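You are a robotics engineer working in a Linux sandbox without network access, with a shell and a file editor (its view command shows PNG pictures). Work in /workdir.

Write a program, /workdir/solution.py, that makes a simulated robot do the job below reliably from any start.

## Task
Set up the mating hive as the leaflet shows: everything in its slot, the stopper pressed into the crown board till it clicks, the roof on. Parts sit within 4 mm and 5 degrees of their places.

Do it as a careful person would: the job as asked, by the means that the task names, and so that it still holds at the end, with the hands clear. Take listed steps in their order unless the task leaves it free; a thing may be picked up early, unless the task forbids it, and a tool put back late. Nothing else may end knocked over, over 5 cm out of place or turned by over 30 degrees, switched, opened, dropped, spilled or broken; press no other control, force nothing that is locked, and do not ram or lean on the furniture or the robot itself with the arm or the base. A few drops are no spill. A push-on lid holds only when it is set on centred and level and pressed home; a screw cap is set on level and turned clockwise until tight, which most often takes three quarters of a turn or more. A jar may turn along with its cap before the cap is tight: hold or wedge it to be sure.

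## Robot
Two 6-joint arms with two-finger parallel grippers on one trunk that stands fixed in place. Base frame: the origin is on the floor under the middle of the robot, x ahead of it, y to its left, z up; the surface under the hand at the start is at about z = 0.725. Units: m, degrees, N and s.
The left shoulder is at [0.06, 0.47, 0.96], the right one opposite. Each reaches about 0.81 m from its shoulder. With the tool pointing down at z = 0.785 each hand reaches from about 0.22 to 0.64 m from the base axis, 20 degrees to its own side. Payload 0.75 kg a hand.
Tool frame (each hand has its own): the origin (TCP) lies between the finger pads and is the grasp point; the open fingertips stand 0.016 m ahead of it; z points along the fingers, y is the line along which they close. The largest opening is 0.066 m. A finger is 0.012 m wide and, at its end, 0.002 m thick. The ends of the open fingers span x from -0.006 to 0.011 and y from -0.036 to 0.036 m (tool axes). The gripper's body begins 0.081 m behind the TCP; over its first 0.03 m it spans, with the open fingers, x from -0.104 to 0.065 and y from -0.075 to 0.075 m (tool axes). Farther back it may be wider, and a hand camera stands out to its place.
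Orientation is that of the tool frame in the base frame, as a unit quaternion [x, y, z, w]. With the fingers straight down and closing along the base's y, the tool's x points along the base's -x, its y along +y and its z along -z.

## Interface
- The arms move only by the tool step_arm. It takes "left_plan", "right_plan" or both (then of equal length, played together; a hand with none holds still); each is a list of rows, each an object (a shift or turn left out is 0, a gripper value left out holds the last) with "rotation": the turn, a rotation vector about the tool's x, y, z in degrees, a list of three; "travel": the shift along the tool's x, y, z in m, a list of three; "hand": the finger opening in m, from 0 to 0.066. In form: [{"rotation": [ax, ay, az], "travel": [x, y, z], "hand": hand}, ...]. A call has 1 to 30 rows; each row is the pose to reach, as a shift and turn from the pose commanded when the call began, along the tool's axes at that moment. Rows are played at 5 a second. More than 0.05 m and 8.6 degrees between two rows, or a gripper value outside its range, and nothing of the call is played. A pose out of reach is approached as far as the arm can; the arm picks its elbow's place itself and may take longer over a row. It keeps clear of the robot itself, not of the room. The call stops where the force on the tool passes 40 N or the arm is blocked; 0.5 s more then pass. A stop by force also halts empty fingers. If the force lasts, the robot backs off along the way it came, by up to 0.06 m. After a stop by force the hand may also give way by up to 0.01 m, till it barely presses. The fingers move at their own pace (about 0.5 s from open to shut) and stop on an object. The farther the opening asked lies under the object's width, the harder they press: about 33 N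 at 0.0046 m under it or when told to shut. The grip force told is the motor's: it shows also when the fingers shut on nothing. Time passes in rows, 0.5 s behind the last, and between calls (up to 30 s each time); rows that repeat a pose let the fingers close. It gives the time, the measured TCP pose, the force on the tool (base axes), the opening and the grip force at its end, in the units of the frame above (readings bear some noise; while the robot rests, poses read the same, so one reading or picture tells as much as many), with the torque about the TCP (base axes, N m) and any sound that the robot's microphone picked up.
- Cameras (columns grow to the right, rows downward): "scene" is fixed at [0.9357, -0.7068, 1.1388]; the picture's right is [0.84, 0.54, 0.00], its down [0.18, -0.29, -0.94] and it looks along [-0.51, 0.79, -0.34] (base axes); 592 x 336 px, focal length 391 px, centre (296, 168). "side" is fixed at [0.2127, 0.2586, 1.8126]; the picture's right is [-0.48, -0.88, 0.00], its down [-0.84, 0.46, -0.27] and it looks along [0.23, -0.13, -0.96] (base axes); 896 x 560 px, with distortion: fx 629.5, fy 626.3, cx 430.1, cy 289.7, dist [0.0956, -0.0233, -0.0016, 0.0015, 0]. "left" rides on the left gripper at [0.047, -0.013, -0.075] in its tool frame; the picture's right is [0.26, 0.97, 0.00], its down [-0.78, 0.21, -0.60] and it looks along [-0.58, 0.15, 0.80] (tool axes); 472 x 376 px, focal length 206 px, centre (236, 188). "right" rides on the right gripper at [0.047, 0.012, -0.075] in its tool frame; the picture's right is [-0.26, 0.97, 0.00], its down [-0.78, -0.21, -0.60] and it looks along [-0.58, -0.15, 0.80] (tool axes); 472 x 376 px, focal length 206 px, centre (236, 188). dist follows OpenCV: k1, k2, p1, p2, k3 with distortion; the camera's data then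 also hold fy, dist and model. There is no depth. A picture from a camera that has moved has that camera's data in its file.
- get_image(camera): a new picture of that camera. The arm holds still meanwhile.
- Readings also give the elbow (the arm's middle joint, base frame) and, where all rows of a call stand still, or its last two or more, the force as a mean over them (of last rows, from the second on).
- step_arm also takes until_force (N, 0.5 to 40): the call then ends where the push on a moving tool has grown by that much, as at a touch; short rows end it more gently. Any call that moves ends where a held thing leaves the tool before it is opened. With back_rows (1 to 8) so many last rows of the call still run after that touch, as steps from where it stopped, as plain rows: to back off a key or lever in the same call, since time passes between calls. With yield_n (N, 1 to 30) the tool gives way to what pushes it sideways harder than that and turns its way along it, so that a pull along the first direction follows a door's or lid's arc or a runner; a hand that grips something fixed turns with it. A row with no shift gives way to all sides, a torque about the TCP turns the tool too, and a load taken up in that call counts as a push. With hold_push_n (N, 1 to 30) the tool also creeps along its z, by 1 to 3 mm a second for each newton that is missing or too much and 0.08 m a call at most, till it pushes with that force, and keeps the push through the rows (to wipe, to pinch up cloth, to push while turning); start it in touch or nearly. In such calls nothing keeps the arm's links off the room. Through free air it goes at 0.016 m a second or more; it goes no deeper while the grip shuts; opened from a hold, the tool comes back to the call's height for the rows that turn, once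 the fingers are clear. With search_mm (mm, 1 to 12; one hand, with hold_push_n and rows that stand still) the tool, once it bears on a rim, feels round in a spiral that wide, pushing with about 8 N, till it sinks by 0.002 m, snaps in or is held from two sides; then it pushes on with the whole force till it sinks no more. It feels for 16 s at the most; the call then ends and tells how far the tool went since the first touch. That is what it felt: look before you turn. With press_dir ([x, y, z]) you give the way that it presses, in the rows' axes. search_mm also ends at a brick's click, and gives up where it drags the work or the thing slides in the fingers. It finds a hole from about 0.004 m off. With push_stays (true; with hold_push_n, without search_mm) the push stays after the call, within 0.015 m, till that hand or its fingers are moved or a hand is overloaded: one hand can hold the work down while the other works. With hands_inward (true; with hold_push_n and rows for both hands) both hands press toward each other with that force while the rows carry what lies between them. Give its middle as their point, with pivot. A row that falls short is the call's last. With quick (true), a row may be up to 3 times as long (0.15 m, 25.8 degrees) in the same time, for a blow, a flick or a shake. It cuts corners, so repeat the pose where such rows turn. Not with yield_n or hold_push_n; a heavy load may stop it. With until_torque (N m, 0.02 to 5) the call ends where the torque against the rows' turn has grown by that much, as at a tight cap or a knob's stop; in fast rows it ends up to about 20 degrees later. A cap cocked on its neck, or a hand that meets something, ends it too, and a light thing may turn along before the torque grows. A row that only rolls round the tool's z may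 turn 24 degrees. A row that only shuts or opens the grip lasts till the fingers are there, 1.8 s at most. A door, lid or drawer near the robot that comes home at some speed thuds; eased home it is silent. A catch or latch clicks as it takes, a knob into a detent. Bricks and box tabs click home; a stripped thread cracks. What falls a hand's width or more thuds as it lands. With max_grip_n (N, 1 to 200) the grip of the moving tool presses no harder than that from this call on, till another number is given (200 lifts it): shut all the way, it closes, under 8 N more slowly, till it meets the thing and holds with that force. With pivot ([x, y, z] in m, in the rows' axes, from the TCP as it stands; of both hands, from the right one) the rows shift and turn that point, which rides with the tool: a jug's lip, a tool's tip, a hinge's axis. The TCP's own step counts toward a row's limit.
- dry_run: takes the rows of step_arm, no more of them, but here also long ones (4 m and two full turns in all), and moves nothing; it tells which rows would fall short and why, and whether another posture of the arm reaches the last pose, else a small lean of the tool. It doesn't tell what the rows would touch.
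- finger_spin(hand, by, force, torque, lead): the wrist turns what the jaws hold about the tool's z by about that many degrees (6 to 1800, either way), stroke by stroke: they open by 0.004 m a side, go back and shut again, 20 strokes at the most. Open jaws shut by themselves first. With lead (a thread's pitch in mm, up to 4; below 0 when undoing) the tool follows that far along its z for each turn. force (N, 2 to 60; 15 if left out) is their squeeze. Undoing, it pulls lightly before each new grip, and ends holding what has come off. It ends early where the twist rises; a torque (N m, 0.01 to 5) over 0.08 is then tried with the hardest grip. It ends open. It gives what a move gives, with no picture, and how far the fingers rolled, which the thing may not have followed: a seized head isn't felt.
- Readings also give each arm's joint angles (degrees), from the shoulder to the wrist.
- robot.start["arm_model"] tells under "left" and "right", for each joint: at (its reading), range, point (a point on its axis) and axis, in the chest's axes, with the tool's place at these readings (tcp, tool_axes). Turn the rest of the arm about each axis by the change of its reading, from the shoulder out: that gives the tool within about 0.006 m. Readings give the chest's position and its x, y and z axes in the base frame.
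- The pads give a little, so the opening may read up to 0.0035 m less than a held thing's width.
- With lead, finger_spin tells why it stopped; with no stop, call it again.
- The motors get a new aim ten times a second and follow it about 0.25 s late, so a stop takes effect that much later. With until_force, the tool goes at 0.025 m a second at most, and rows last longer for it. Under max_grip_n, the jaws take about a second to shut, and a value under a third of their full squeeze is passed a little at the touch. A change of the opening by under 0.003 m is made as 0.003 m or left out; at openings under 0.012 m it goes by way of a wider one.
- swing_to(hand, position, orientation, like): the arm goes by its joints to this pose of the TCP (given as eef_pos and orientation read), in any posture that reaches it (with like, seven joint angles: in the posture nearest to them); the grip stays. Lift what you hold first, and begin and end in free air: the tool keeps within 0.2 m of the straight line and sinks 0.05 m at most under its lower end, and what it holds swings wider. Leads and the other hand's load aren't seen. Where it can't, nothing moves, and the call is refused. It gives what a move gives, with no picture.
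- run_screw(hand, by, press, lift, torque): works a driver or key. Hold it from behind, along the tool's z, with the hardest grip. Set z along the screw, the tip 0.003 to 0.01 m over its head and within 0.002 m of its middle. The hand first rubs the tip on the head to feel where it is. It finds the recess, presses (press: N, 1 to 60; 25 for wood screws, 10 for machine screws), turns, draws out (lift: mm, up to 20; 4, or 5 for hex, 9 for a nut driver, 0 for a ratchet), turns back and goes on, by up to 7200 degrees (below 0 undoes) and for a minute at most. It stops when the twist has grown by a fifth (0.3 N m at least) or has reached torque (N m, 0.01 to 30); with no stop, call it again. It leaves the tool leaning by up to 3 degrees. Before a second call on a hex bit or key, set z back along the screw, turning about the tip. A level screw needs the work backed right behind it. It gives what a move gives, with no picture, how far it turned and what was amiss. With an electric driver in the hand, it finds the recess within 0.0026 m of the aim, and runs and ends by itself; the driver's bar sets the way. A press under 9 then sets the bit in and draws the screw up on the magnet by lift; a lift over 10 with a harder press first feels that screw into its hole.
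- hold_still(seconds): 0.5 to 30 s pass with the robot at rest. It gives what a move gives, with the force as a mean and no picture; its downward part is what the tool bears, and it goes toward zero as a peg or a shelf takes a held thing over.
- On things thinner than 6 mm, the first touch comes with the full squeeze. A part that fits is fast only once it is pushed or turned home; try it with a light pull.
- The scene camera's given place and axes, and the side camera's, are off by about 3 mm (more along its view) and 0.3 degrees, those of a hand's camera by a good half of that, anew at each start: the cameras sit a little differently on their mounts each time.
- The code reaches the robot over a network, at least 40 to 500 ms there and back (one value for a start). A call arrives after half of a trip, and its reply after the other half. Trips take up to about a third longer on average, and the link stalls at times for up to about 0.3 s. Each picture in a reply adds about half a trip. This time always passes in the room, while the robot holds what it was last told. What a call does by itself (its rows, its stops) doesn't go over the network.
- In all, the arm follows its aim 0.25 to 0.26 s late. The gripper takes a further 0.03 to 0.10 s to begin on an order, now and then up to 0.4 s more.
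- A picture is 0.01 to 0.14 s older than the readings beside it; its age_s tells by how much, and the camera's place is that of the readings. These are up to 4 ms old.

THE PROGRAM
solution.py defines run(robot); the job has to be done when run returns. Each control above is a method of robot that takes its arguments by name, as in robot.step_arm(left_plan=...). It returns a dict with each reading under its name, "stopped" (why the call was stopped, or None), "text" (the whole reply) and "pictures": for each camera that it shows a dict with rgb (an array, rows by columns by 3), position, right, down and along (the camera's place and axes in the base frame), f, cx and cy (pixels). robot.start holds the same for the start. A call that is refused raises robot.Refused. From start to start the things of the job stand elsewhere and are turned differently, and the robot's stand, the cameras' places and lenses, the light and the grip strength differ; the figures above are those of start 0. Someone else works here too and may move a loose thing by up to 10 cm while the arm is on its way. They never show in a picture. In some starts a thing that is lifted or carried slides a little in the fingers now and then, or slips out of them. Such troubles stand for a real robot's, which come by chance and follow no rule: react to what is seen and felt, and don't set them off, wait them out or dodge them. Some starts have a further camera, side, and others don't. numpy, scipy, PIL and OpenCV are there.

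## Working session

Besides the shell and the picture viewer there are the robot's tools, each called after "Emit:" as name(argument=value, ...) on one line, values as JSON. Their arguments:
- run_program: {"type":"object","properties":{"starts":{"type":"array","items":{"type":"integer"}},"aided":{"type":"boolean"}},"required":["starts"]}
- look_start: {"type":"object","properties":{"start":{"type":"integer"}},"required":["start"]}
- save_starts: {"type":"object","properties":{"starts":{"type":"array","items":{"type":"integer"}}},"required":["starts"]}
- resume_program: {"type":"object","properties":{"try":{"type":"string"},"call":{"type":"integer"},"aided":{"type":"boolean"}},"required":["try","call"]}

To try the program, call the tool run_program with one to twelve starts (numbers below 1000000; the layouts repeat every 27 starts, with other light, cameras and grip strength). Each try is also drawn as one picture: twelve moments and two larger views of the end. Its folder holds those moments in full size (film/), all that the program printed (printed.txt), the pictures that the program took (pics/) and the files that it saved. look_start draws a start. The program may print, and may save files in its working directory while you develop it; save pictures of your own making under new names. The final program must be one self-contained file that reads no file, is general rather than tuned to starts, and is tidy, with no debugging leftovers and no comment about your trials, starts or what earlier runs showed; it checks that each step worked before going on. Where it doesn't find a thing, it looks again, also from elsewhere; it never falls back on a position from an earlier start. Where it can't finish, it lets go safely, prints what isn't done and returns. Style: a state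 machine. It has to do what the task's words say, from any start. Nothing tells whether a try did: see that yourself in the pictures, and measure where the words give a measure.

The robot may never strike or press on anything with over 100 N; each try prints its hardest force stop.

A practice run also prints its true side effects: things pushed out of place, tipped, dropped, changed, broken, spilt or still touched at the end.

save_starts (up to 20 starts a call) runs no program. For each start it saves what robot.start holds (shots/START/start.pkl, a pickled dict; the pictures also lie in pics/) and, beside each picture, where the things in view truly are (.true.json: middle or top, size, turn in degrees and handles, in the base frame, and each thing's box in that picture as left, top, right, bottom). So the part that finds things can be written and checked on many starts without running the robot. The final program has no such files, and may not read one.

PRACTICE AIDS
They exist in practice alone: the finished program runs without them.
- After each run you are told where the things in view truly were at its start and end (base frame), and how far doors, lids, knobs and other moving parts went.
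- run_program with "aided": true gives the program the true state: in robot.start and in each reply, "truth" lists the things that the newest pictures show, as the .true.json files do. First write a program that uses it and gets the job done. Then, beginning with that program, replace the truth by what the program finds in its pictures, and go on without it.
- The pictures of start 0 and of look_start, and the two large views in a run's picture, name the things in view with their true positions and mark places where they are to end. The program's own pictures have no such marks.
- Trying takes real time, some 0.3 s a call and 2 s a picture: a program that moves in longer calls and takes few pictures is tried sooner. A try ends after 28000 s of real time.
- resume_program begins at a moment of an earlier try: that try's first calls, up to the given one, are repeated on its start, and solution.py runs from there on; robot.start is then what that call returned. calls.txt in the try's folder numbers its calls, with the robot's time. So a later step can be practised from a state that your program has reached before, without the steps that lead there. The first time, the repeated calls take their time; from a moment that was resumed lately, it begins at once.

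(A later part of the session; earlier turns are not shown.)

Emit:
run_program(starts=[3055,3058,3059,3060,3061,3062,3063,3064,3065,3066,3067,3068], aided=true)

```text
start 3055: the program ran to its end; ended at 1116 s after 529 calls; force stops 0; side effects: none; picture: runs/071_start3055/film.png
truly, at the start (base frame, m): mating hive middle [0.39, 0.046, 0.784], turned -74.0 degrees; fondant feeder middle [0.261, -0.139, 0.773], turned -81.0 degrees; comb frame middle [0.468, -0.153, 0.781], turned -102.0 degrees; comb frame middle [0.459, -0.196, 0.781], turned -102.0 degrees; comb frame middle [0.449, -0.239, 0.781], turned -102.0 degrees; comb frame middle [0.44, -0.282, 0.781], turned -102.0 degrees; queen excluder middle [0.431, -0.321, 0.786], turned -102.0 degrees; entrance slide middle [0.236, -0.268, 0.734], turned 172.0 degrees; crown board middle [0.551, 0.346, 0.736], turned -61.0 degrees; hive roof middle [0.32, 0.356, 0.758], turned 84.0 degrees; stopper middle [0.428, -0.425, 0.736], turned 171.0 degrees; slide holder middle [0.268, -0.293, 0.741], turned -22.0 degrees; frame holder middle [0.45, -0.234, 0.738], turned -102.0 degrees; leaflet middle [0.681, -0.043, 0.858], turned -87.0 degrees
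truly, at the end (base frame, m): mating hive middle [0.343, -0.009, 0.784], turned 178.0 degrees; fondant feeder middle [0.263, -0.017, 0.785], turned 178.0 degrees; comb frame middle [0.356, -0.021, 0.793], turned 178.0 degrees; comb frame middle [0.323, -0.019, 0.793], turned 178.0 degrees; comb frame middle [0.392, -0.022, 0.793], turned -2.0 degrees; comb frame middle [0.427, -0.024, 0.793], turned 178.0 degrees; queen excluder middle [0.296, -0.018, 0.786], turned 178.0 degrees; entrance slide middle [0.385, 0.057, 0.765], turned 178.0 degrees; crown board middle [0.342, -0.021, 0.848], turned -2.0 degrees; hive roof middle [0.343, -0.021, 0.862], turned 178.0 degrees; stopper middle [0.342, -0.021, 0.848], turned 111.0 degrees; slide holder middle [0.269, -0.294, 0.741], turned -22.0 degrees; frame holder middle [0.45, -0.234, 0.738], turned -102.0 degrees
Trouble: not where it was: hive roof x1; The hive is set up x1 |  529  1116s END placed ['slide', 'exclud', 'feeder', 'fr1', 'fr2', 'fr3', 'fr4', 'board', 'stoppe', 'roof'] real 1353s

start 3058: the program ran to its end; ended at 1061 s after 559 calls; force stops 0; side effects: none; picture: runs/071_start3058/film.png
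truly, at the start (base frame, m): mating hive middle [0.401, 0.02, 0.784], turned 174.0 degrees; fondant feeder middle [0.278, -0.131, 0.773], turned -116.0 degrees; comb frame middle [0.441, -0.148, 0.781], turned -76.0 degrees; comb frame middle [0.451, -0.191, 0.781], turned -76.0 degrees; comb frame middle [0.462, -0.234, 0.781], turned -76.0 degrees; comb frame middle [0.473, -0.276, 0.781], turned -76.0 degrees; queen excluder middle [0.482, -0.315, 0.786], turned -76.0 degrees; entrance slide middle [0.392, -0.393, 0.73], turned 13.0 degrees; crown board middle [0.502, 0.337, 0.736], turned -86.0 degrees; hive roof middle [0.336, 0.306, 0.758], turned -90.0 degrees; stopper middle [0.632, -0.207, 0.736], turned -119.0 degrees; slide holder middle [0.31, -0.25, 0.741], turned 0.0 degrees; frame holder middle [0.461, -0.229, 0.738], turned -76.0 degrees; leaflet middle [0.712, 0.114, 0.858], turned -83.0 degrees
truly, at the end (base frame, m): mating hive middle [0.402, 0.02, 0.784], turned 174.0 degrees; fondant feeder middle [0.322, 0.018, 0.785], turned -6.0 degrees; comb frame middle [0.416, 0.008, 0.793], turned -6.0 degrees; comb frame middle [0.381, 0.012, 0.793], turned -6.0 degrees; comb frame middle [0.451, 0.004, 0.793], turned -6.0 degrees; comb frame middle [0.484, -0.001, 0.793], turned 174.0 degrees; queen excluder middle [0.354, 0.014, 0.786], turned -6.0 degrees; entrance slide middle [0.449, 0.082, 0.765], turned 174.0 degrees; crown board middle [0.401, 0.009, 0.848], turned 174.0 degrees; hive roof middle [0.401, 0.009, 0.862], turned 174.0 degrees; stopper middle [0.401, 0.009, 0.848], turned -124.0 degrees; slide holder middle [0.31, -0.25, 0.741], turned 0.0 degrees; frame holder middle [0.461, -0.229, 0.738], turned -76.0 degrees
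The hive is set up x1 |  559  1061s END placed ['slide', 'exclud', 'feeder', 'fr1', 'fr2', 'fr3', 'fr4', 'board', 'stoppe', 'roof'] real 1226s

start 3059: the program ran to its end; ended at 1045 s after 562 calls; force stops 0; side effects: none; picture: runs/071_start3059/film.png
truly, at the start (base frame, m): mating hive middle [0.374, 0.144, 0.784], turned -161.0 degrees; fondant feeder middle [0.265, -0.043, 0.773], turned -74.0 degrees; comb frame middle [0.435, -0.038, 0.781], turned -94.0 degrees; comb frame middle [0.432, -0.082, 0.781], turned -94.0 degrees; comb frame middle [0.429, -0.126, 0.781], turned -94.0 degrees; comb frame middle [0.426, -0.17, 0.781], turned -94.0 degrees; queen excluder middle [0.424, -0.21, 0.786], turned -94.0 degrees; entrance slide middle [0.258, -0.318, 0.73], turned -104.0 degrees; crown board middle [0.459, 0.429, 0.736], turned 82.0 degrees; hive roof middle [0.281, 0.457, 0.758], turned -84.0 degrees; stopper middle [0.421, -0.33, 0.736], turned 58.0 degrees; slide holder middle [0.31, -0.15, 0.741], turned 0.0 degrees; frame holder middle [0.43, -0.121, 0.738], turned -94.0 degrees
truly, at the end (base frame, m): mating hive middle [0.352, 0.1, 0.784], turned 171.0 degrees; fondant feeder middle [0.271, 0.102, 0.785], turned -9.0 degrees; comb frame middle [0.365, 0.088, 0.793], turned -9.0 degrees; comb frame middle [0.331, 0.093, 0.793], turned -9.0 degrees; comb frame middle [0.399, 0.082, 0.793], turned -9.0 degrees; comb frame middle [0.433, 0.076, 0.793], turned 171.0 degrees; queen excluder middle [0.305, 0.096, 0.786], turned -9.0 degrees; entrance slide middle [0.402, 0.16, 0.765], turned 171.0 degrees; crown board middle [0.351, 0.09, 0.848], turned -9.0 degrees; hive roof middle [0.351, 0.089, 0.862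], turned 171.0 degrees; stopper middle [0.351, 0.09, 0.848], turned -85.0 degrees; slide holder middle [0.31, -0.15, 0.741], turned 0.0 degrees
The hive is set up x1 |  562  1045s END placed ['slide', 'exclud', 'feeder', 'fr1', 'fr2', 'fr3', 'fr4', 'board', 'stoppe', 'roof'] real 1244s

start 3060: the program ran to its end; ended at 1360 s after 643 calls; force stops 0; side effects: none; picture: runs/071_start3060/film.png
truly, at the start (base frame, m): mating hive middle [0.47, 0.098, 0.784], turned -89.0 degrees; fondant feeder middle [0.382, -0.082, 0.773], turned 68.0 degrees; comb frame middle [0.555, -0.129, 0.781], turned -87.0 degrees; comb frame middle [0.557, -0.173, 0.781], turned -87.0 degrees; comb frame middle [0.559, -0.217, 0.781], turned -87.0 degrees; comb frame middle [0.56, -0.261, 0.781], turned -87.0 degrees; queen excluder middle [0.562, -0.3, 0.786], turned -87.0 degrees; entrance slide middle [0.35, 0.061, 0.73], turned 42.0 degrees; crown board middle [0.561, 0.456, 0.736], turned 89.0 degrees; hive roof middle [0.354, 0.393, 0.758], turned -88.0 degrees; stopper middle [0.309, -0.317, 0.736], turned -58.0 degrees; slide holder middle [0.36, -0.2, 0.741], turned 0.0 degrees; frame holder middle [0.558, -0.212, 0.738], turned -87.0 degrees
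truly, at the end (base frame, m): mating hive middle [0.478, 0.078, 0.784], turned -71.0 degrees; fondant feeder middle [0.514, 0.006, 0.785], turned 109.0 degrees; comb frame middle [0.484, 0.096, 0.793], turned -71.0 degrees; comb frame middle [0.495, 0.062, 0.793], turned -70.0 degrees; comb frame middle [0.473, 0.129, 0.793], turned -71.0 degrees; comb frame middle [0.461, 0.162, 0.793], turned -71.0 degrees; queen excluder middle [0.502, 0.038, 0.786], turned -71.0 degrees; entrance slide middle [0.401, 0.093, 0.765], turned -71.0 degrees; crown board middle [0.487, 0.08, 0.848], turned -71.0 degrees; hive roof middle [0.488, 0.082, 0.862], turned 109.0 degrees; stopper middle [0.487, 0.08, 0.848], turned -152.0 degrees; slide holder middle [0.36, -0.2, 0.741], turned 0.0 degrees
Trouble: not where it was: hive roof x1; The hive is set up x1 |  643  1360s END placed ['slide', 'exclud', 'feeder', 'fr1', 'fr2', 'fr3', 'fr4', 'board', 'stoppe', 'roof'] real 1395s

start 3061: the program ran to its end; ended at 1959 s after 824 calls; force stops 2, the hardest at 40 N; side effects: none; picture: runs/071_start3061/film.png
truly, at the start (base frame, m): mating hive middle [0.378, 0.063, 0.784], turned 86.0 degrees; fondant feeder middle [0.313, -0.149, 0.773], turned -84.0 degrees; comb frame middle [0.499, -0.15, 0.781], turned -84.0 degrees; comb frame middle [0.504, -0.194, 0.781], turned -84.0 degrees; comb frame middle [0.509, -0.237, 0.781], turned -84.0 degrees; comb frame middle [0.513, -0.281, 0.781], turned -84.0 degrees; queen excluder middle [0.518, -0.321, 0.786], turned -84.0 degrees; entrance slide middle [0.582, -0.059, 0.73], turned -115.0 degrees; crown board middle [0.56, 0.361, 0.736], turned -98.0 degrees; hive roof middle [0.354, 0.367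, 0.758], turned -73.0 degrees; stopper middle [0.644, -0.315, 0.736], turned 108.0 degrees; slide holder middle [0.36, -0.25, 0.741], turned 0.0 degrees; frame holder middle [0.508, -0.233, 0.738], turned -84.0 degrees
truly, at the end (base frame, m): mating hive middle [0.352, 0.089, 0.784], turned 11.0 degrees; fondant feeder middle [0.428, 0.115, 0.785], turned 11.0 degrees; comb frame middle [0.337, 0.096, 0.793], turned 11.0 degrees; comb frame middle [0.37, 0.102, 0.793], turned 11.0 degrees; comb frame middle [0.301, 0.09, 0.793], turned 12.0 degrees; comb frame middle [0.268, 0.084, 0.793], turned 11.0 degrees; queen excluder middle [0.396, 0.108, 0.786], turned 11.0 degrees; entrance slide middle [0.326, 0.015, 0.765], turned 11.0 degrees; crown board middle [0.351, 0.1, 0.848], turned 11.0 degrees; hive roof middle [0.351, 0.098, 0.862], turned -169.0 degrees; stopper middle [0.351, 0.1, 0.848], turned -153.0 degrees; slide holder middle [0.36, -0.25, 0.741], turned 0.0 degrees; frame holder middle [0.508, -0.233, 0.738], turned -84.0 degrees
Trouble: not where it was: mating hive x1; Trouble: the fingers met something on their way to the entrance slide x1; Trouble: the right arm was stopped (stopped in row 9 (right hand): the x1; Trouble: no way to take the entrance slide x4; Trouble: the left arm was stopped (stopped in row 7 (left hand): the f x2; The hive is set up x1 |  824  1959s END placed ['exclud', 'feeder', 'fr1', 'fr2', 'fr3', 'fr4', 'slide', 'board', 'stoppe', 'roof'] real 2223s

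start 3062: the program ran to its end; ended at 1055 s after 545 calls; force stops 0; side effects: none; picture: runs/071_start3062/film.png
truly, at the start (base frame, m): mating hive middle [0.448, 0.038, 0.784], turned -107.0 degrees; fondant feeder middle [0.363, -0.374, 0.773], turned 156.0 degrees; comb frame middle [0.539, -0.181, 0.781], turned -84.0 degrees; comb frame middle [0.543, -0.225, 0.781], turned -84.0 degrees; comb frame middle [0.548, -0.269, 0.781], turned -84.0 degrees; comb frame middle [0.552, -0.312, 0.781], turned -84.0 degrees; queen excluder middle [0.556, -0.352, 0.786], turned -84.0 degrees; entrance slide middle [0.635, -0.033, 0.73], turned -70.0 degrees; crown board middle [0.604, 0.334, 0.736], turned 101.0 degrees; hive roof middle [0.415, 0.323, 0.758], turned -95.0 degrees; stopper middle [0.329, -0.191, 0.736], turned 101.0 degrees; slide holder middle [0.41, -0.25, 0.741], turned 0.0 degrees; frame holder middle [0.547, -0.264, 0.738], turned -84.0 degrees
truly, at the end (base frame, m): mating hive middle [0.377, 0.0, 0.784], turned -84.0 degrees; fondant feeder middle [0.397, -0.078, 0.785], turned -84.0 degrees; comb frame middle [0.387, 0.017, 0.793], turned -84.0 degrees; comb frame middle [0.39, -0.018, 0.793], turned 96.0 degrees; comb frame middle [0.384, 0.051, 0.793], turned -83.0 degrees; comb frame middle [0.378, 0.085, 0.793], turned -84.0 degrees; queen excluder middle [0.394, -0.044, 0.786], turned -84.0 degrees; entrance slide middle [0.306, 0.033, 0.765], turned -84.0 degrees; crown board middle [0.389, 0.002, 0.848], turned -84.0 degrees; hive roof middle [0.387, 0.002, 0.862], turned -84.0 degrees; stopper middle [0.389, 0.002, 0.848], turned -32.0 degrees; slide holder middle [0.41, -0.25, 0.741], turned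 0.0 degrees; frame holder middle [0.547, -0.264, 0.738], turned -84.0 degrees
Trouble: not where it was: fondant feeder x1; The hive is set up x1 |  545  1055s END placed ['slide', 'exclud', 'feeder', 'fr1', 'fr2', 'fr3', 'fr4', 'board', 'stoppe', 'roof'] real 1305s

start 3063: the program ran to its end; ended at 1036 s after 536 calls; force stops 0; side effects: none; picture: runs/071_start3063/film.png
truly, at the start (base frame, m): mating hive middle [0.531, 0.07, 0.784], turned 8.0 degrees; fondant feeder middle [0.385, -0.108, 0.773], turned -101.0 degrees; comb frame middle [0.537, -0.113, 0.781], turned -77.0 degrees; comb frame middle [0.547, -0.156, 0.781], turned -77.0 degrees; comb frame middle [0.557, -0.199, 0.781], turned -77.0 degrees; comb frame middle [0.566, -0.241, 0.781], turned -77.0 degrees; queen excluder middle [0.575, -0.28, 0.786], turned -77.0 degrees; entrance slide middle [0.409, -0.374, 0.73], turned -124.0 degrees; crown board middle [0.585, 0.376, 0.736], turned -93.0 degrees; hive roof middle [0.402, 0.403, 0.758], turned 85.0 degrees; stopper middle [0.412, -0.315, 0.736], turned -140.0 degrees; slide holder middle [0.41, -0.2, 0.741], turned 0.0 degrees; frame holder middle [0.556, -0.194, 0.738], turned -77.0 degrees
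truly, at the end (base frame, m): mating hive middle [0.425, 0.04, 0.784], turned -46.0 degrees; fondant feeder middle [0.488, -0.011, 0.785], turned -46.0 degrees; comb frame middle [0.423, 0.058, 0.793], turned -46.0 degrees; comb frame middle [0.447, 0.034, 0.793], turned -46.0 degrees; comb frame middle [0.399, 0.084, 0.793], turned -46.0 degrees; comb frame middle [0.374, 0.108, 0.793], turned -46.0 degrees; queen excluder middle [0.464, 0.015, 0.786], turned -46.0 degrees; entrance slide middle [0.348, 0.022, 0.765], turned -46.0 degrees; crown board middle [0.431, 0.048, 0.848], turned -46.0 degrees; hive roof middle [0.431, 0.047, 0.862], turned -47.0 degrees; stopper middle [0.431, 0.048, 0.848], turned 51.0 degrees; slide holder middle [0.41, -0.2, 0.741], turned 0.0 degrees
The hive is set up x1 |  536  1036s END placed ['slide', 'exclud', 'feeder', 'fr1', 'fr2', 'fr3', 'fr4', 'board', 'stoppe', 'roof'] real 1259s

start 3064: the program ran to its end; ended at 1328 s after 575 calls; force stops 0; side effects: none; picture: runs/071_start3064/film.png
truly, at the start (base frame, m): mating hive middle [0.356, 0.075, 0.784], turned -93.0 degrees; fondant feeder middle [0.403, -0.394, 0.773], turned -62.0 degrees; comb frame middle [0.47, -0.102, 0.781], turned -90.0 degrees; comb frame middle [0.47, -0.146, 0.781], turned -90.0 degrees; comb frame middle [0.47, -0.19, 0.781], turned -90.0 degrees; comb frame middle [0.469, -0.234, 0.781], turned -90.0 degrees; queen excluder middle [0.469, -0.274, 0.786], turned -90.0 degrees; entrance slide middle [0.264, -0.214, 0.73], turned 179.0 degrees; crown board middle [0.511, 0.344, 0.736], turned 85.0 degrees; hive roof middle [0.308, 0.407, 0.758], turned 75.0 degrees; stopper middle [0.572, -0.131, 0.736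], turned 23.0 degrees; slide holder middle [0.22, -0.167, 0.741], turned 0.0 degrees; frame holder middle [0.47, -0.185, 0.738], turned -90.0 degrees
truly, at the end (base frame, m): mating hive middle [0.417, 0.014, 0.784], turned -178.0 degrees; fondant feeder middle [0.338, -0.001, 0.785], turned 2.0 degrees; comb frame middle [0.432, 0.004, 0.793], turned 2.0 degrees; comb frame middle [0.397, 0.002, 0.793], turned 3.0 degrees; comb frame middle [0.468, 0.005, 0.793], turned 3.0 degrees; comb frame middle [0.502, 0.005, 0.793], turned 2.0 degrees; queen excluder middle [0.372, 0.001, 0.786], turned -178.0 degrees; entrance slide middle [0.454, 0.082, 0.765], turned -178.0 degrees; crown board middle [0.418, 0.003, 0.848], turned 2.0 degrees; hive roof middle [0.418, 0.004, 0.862], turned -178.0 degrees; stopper middle [0.418, 0.003, 0.848], turned -17.0 degrees; frame holder middle [0.47, -0.185, 0.738], turned -90.0 degrees; slide holder middle [0.22, -0.166, 0.741], turned 0.0 degrees
Trouble: not where it was: mating hive x1; The hive is set up x1 |  575  1328s END placed ['slide', 'exclud', 'feeder', 'fr1', 'fr2', 'fr3', 'fr4', 'board', 'stoppe', 'roof'] real 1430s

start 3065: the program ran to its end; ended at 1080 s after 561 calls; force stops 0; side effects: none; picture: runs/071_start3065/film.png
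truly, at the start (base frame, m): mating hive middle [0.471, -0.036, 0.784], turned -88.0 degrees; fondant feeder middle [0.311, -0.113, 0.773], turned 150.0 degrees; comb frame middle [0.559, -0.246, 0.781], turned -92.0 degrees; comb frame middle [0.558, -0.29, 0.781], turned -92.0 degrees; comb frame middle [0.557, -0.334, 0.781], turned -92.0 degrees; comb frame middle [0.556, -0.378, 0.781], turned -92.0 degrees; queen excluder middle [0.555, -0.418, 0.786], turned -92.0 degrees; entrance slide middle [0.302, -0.327, 0.746], turned -32.0 degrees; crown board middle [0.646, 0.278, 0.736], turned 60.0 degrees; hive roof middle [0.358, 0.273, 0.758], turned -84.0 degrees; stopper middle [0.401, -0.425, 0.736], turned 124.0 degrees; frame holder middle [0.557, -0.329, 0.738], turned -92.0 degrees; slide holder middle [0.29, -0.28, 0.741], turned 33.0 degrees
truly, at the end (base frame, m): mating hive middle [0.419, -0.034, 0.784], turned -79.0 degrees; fondant feeder middle [0.446, -0.109, 0.785], turned -78.0 degrees; comb frame middle [0.427, -0.016, 0.793], turned -78.0 degrees; comb frame middle [0.435, -0.051, 0.793], turned -78.0 degrees; comb frame middle [0.421, 0.017, 0.793], turned -78.0 degrees; comb frame middle [0.414, 0.051, 0.793], turned -78.0 degrees; queen excluder middle [0.439, -0.076, 0.786], turned -78.0 degrees; entrance slide middle [0.345, -0.009, 0.765], turned -79.0 degrees; crown board middle [0.431, -0.032, 0.848], turned 101.0 degrees; hive roof middle [0.429, -0.032, 0.862], turned 101.0 degrees; stopper middle [0.431, -0.032, 0.848], turned -76.0 degrees; slide holder middle [0.29, -0.28, 0.741], turned 33.0 degrees; frame holder middle [0.557, -0.329, 0.738], turned -92.0 degrees
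The hive is set up x1 |  561  1080s END placed ['slide', 'exclud', 'feeder', 'fr1', 'fr2', 'fr3', 'fr4', 'board', 'stoppe', 'roof'] real 1224s

start 3066: the program ran to its end; ended at 1367 s after 677 calls; force stops 0; side effects: none; picture: runs/071_start3066/film.png
truly, at the start (base frame, m): mating hive middle [0.462, 0.028, 0.784], turned 178.0 degrees; fondant feeder middle [0.358, -0.14, 0.773], turned -39.0 degrees; comb frame middle [0.502, -0.155, 0.781], turned -81.0 degrees; comb frame middle [0.509, -0.198, 0.781], turned -81.0 degrees; comb frame middle [0.516, -0.242, 0.781], turned -81.0 degrees; comb frame middle [0.522, -0.285, 0.781], turned -81.0 degrees; queen excluder middle [0.529, -0.325, 0.786], turned -81.0 degrees; entrance slide middle [0.31, -0.453, 0.73], turned 10.0 degrees; crown board middle [0.558, 0.292, 0.736], turned -105.0 degrees; hive roof middle [0.343, 0.313, 0.758], turned -104.0 degrees; stopper middle [0.533, -0.384, 0.736], turned 77.0 degrees; slide holder middle [0.36, -0.3, 0.741], turned 0.0 degrees; frame holder middle [0.515, -0.237, 0.738], turned -81.0 degrees; leaflet middle [0.754, -0.106, 0.858], turned -84.0 degrees
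truly, at the end (base frame, m): mating hive middle [0.377, 0.018, 0.784], turned 171.0 degrees; fondant feeder middle [0.297, 0.019, 0.785], turned -9.0 degrees; comb frame middle [0.391, 0.006, 0.793], turned -9.0 degrees; comb frame middle [0.355, 0.011, 0.793], turned 171.0 degrees; comb frame middle [0.425, 0.0, 0.793], turned -9.0 degrees; comb frame middle [0.458, -0.006, 0.793], turned -9.0 degrees; queen excluder middle [0.33, 0.015, 0.786], turned 171.0 degrees; entrance slide middle [0.428, 0.079, 0.765], turned 171.0 degrees; crown board middle [0.375, 0.009, 0.848], turned 171.0 degrees; hive roof middle [0.375, 0.008, 0.862], turned -9.0 degrees; stopper middle [0.375, 0.009, 0.848], turned -61.0 degrees; slide holder middle [0.36, -0.3, 0.741], turned 0.0 degrees; frame holder middle [0.515, -0.237, 0.738], turned -81.0 degrees
Trouble: not where it was: stopper x1; The hive is set up x1 |  677  1367s END placed ['slide', 'exclud', 'feeder', 'fr1', 'fr2', 'fr3', 'fr4', 'board', 'stoppe', 'roof'] real 1446s

start 3067: the program ran to its end; ended at 1379 s after 627 calls; force stops 0; side effects: none; picture: runs/071_start3067/film.png
truly, at the start (base frame, m): mating hive middle [0.454, 0.155, 0.784], turned -82.0 degrees; fondant feeder middle [0.305, 0.083, 0.773], turned 170.0 degrees; comb frame middle [0.463, -0.033, 0.781], turned -80.0 degrees; comb frame middle [0.471, -0.076, 0.781], turned -80.0 degrees; comb frame middle [0.479, -0.12, 0.781], turned -80.0 degrees; comb frame middle [0.487, -0.163, 0.781], turned -80.0 degrees; queen excluder middle [0.494, -0.202, 0.786], turned -80.0 degrees; entrance slide middle [0.262, -0.074, 0.73], turned -147.0 degrees; crown board middle [0.496, 0.462, 0.736], turned -106.0 degrees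; hive roof middle [0.305, 0.46, 0.758], turned -86.0 degrees; stopper middle [0.294, -0.263, 0.736], turned 27.0 degrees; slide holder middle [0.31, -0.15, 0.741], turned 0.0 degrees; frame holder middle [0.478, -0.115, 0.738], turned -80.0 degrees
truly, at the end (base frame, m): mating hive middle [0.458, 0.149, 0.784], turned -32.0 degrees; fondant feeder middle [0.532, 0.117, 0.785], turned -32.0 degrees; comb frame middle [0.453, 0.166, 0.793], turned -32.0 degrees; comb frame middle [0.482, 0.148, 0.793], turned -32.0 degrees; comb frame middle [0.422, 0.185, 0.793], turned -32.0 degrees; comb frame middle [0.392, 0.203, 0.793], turned 148.0 degrees; queen excluder middle [0.503, 0.133, 0.786], turned -32.0 degrees; entrance slide middle [0.389, 0.113, 0.765], turned -32.0 degrees; crown board middle [0.465, 0.158, 0.848], turned -32.0 degrees; hive roof middle [0.463, 0.157, 0.862], turned -32.0 degrees; stopper middle [0.465, 0.158, 0.848], turned -58.0 degrees; slide holder middle [0.31, -0.15, 0.741], turned 0.0 degrees
Trouble: the right arm cannot reach there x1; The hive is set up x1 |  627  1379s END placed ['slide', 'exclud', 'feeder', 'fr1', 'fr2', 'fr3', 'fr4', 'board', 'stoppe', 'roof'] real 1487s

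start 3068: the program ran to its end; ended at 1229 s after 560 calls; force stops 0; side effects: none; picture: runs/071_start3068/film.png
truly, at the start (base frame, m): mating hive middle [0.373, -0.035, 0.784], turned -170.0 degrees; fondant feeder middle [0.261, -0.201, 0.773], turned -96.0 degrees; comb frame middle [0.498, -0.195, 0.781], turned -102.0 degrees; comb frame middle [0.489, -0.238, 0.781], turned -102.0 degrees; comb frame middle [0.479, -0.281, 0.781], turned -102.0 degrees; comb frame middle [0.47, -0.324, 0.781], turned -102.0 degrees; queen excluder middle [0.462, -0.363, 0.786], turned -102.0 degrees; entrance slide middle [0.44, -0.433, 0.73], turned -130.0 degrees; crown board middle [0.465, 0.207, 0.736], turned -104.0 degrees; hive roof middle [0.276, 0.276, 0.758], turned -92.0 degrees; stopper middle [0.232, -0.38, 0.736], turned -12.0 degrees; slide holder middle [0.31, -0.3, 0.741], turned 0.0 degrees; frame holder middle [0.48, -0.277, 0.738], turned -102.0 degrees; leaflet middle [0.724, -0.014, 0.858], turned -89.0 degrees
truly, at the end (base frame, m): mating hive middle [0.374, -0.035, 0.784], turned -171.0 degrees; fondant feeder middle [0.297, -0.059, 0.785], turned -171.0 degrees; comb frame middle [0.391, -0.043, 0.793], turned -170.0 degrees; comb frame middle [0.355, -0.049, 0.793], turned -171.0 degrees; comb frame middle [0.426, -0.037, 0.793], turned 9.0 degrees; comb frame middle [0.459, -0.032, 0.793], turned -170.0 degrees; queen excluder middle [0.33, -0.053, 0.786], turned -170.0 degrees; entrance slide middle [0.403, 0.038, 0.765], turned -171.0 degrees; crown board middle [0.375, -0.045, 0.848], turned 9.0 degrees; hive roof middle [0.378, -0.048, 0.862], turned -171.0 degrees; stopper middle [0.375, -0.045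, 0.848], turned 172.0 degrees; slide holder middle [0.31, -0.3, 0.741], turned 0.0 degrees; frame holder middle [0.48, -0.277, 0.738], turned -102.0 degrees
Trouble: not where it was: stopper x1; The hive is set up x1 |  560  1228s END placed ['slide', 'exclud', 'feeder', 'fr1', 'fr2', 'fr3', 'fr4', 'board', 'stoppe', 'roof'] real 1337s
```

```bash
cd /workdir/dev; cp main.py main_v071.py; python fin.py 071; wc -l main.py
```

```text
board 12 med [  0.4   0.  123.    0.    0. ] min [ -1.6  -1.8 123.    0.    0. ] max [  1.2   1.2 123.    0.    0. ]
excluder 12 med [45.9 -0.2 61.   0.   0. ] min [45.  -1.3 61.   0.   0. ] max [47.1  1.3 61.   1.   0. ]
feeder 12 med [79.7  0.3 60.   0.   0. ] min [78.8 -1.1 60.   0.   0. ] max [80.4  1.2 60.   1.   0. ]
frame0 12 med [-84.4   0.1  68.    0.    0. ] min [-85.   -1.1  68.    0.    0. ] max [-83.4   1.3  68.    1.    0. ]
frame1 12 med [-49.9   0.   68.    0.    0. ] min [-51.   -0.9  68.    0.    0. ] max [-49.2   1.3  68.    1.    0. ]
frame2 12 med [-14.9  -0.2  68.    0.    0. ] min [-16.1  -1.3  68.    0.    0. ] max [-13.2   0.8  68.    1.    0. ]
frame3 12 med [20.1 -0.1 68.   0.   0. ] min [19.3 -1.7 68.   0.   0. ] max [21.   1.5 68.   1.   0. ]
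roof 12 med [ -0.5  -0.8 137.    0.    0. ] min [ -1.9  -2.  137.   -1.    0. ] max [  0.7   2.5 137.    0.    0. ]
slide 12 med [-39.8 -78.5  40.    0.    3. ] min [-40.8 -79.2  40.    0.    2. ] max [-38.7 -77.6  40.    0.    3. ]
stopper 12 med [  0.4   0.  123.  -22.5   0. ] min [ -1.6  -1.8 123.  -83.    0. ] max [  1.2   1.2 123.   62.    0. ]
2507 main.py
```

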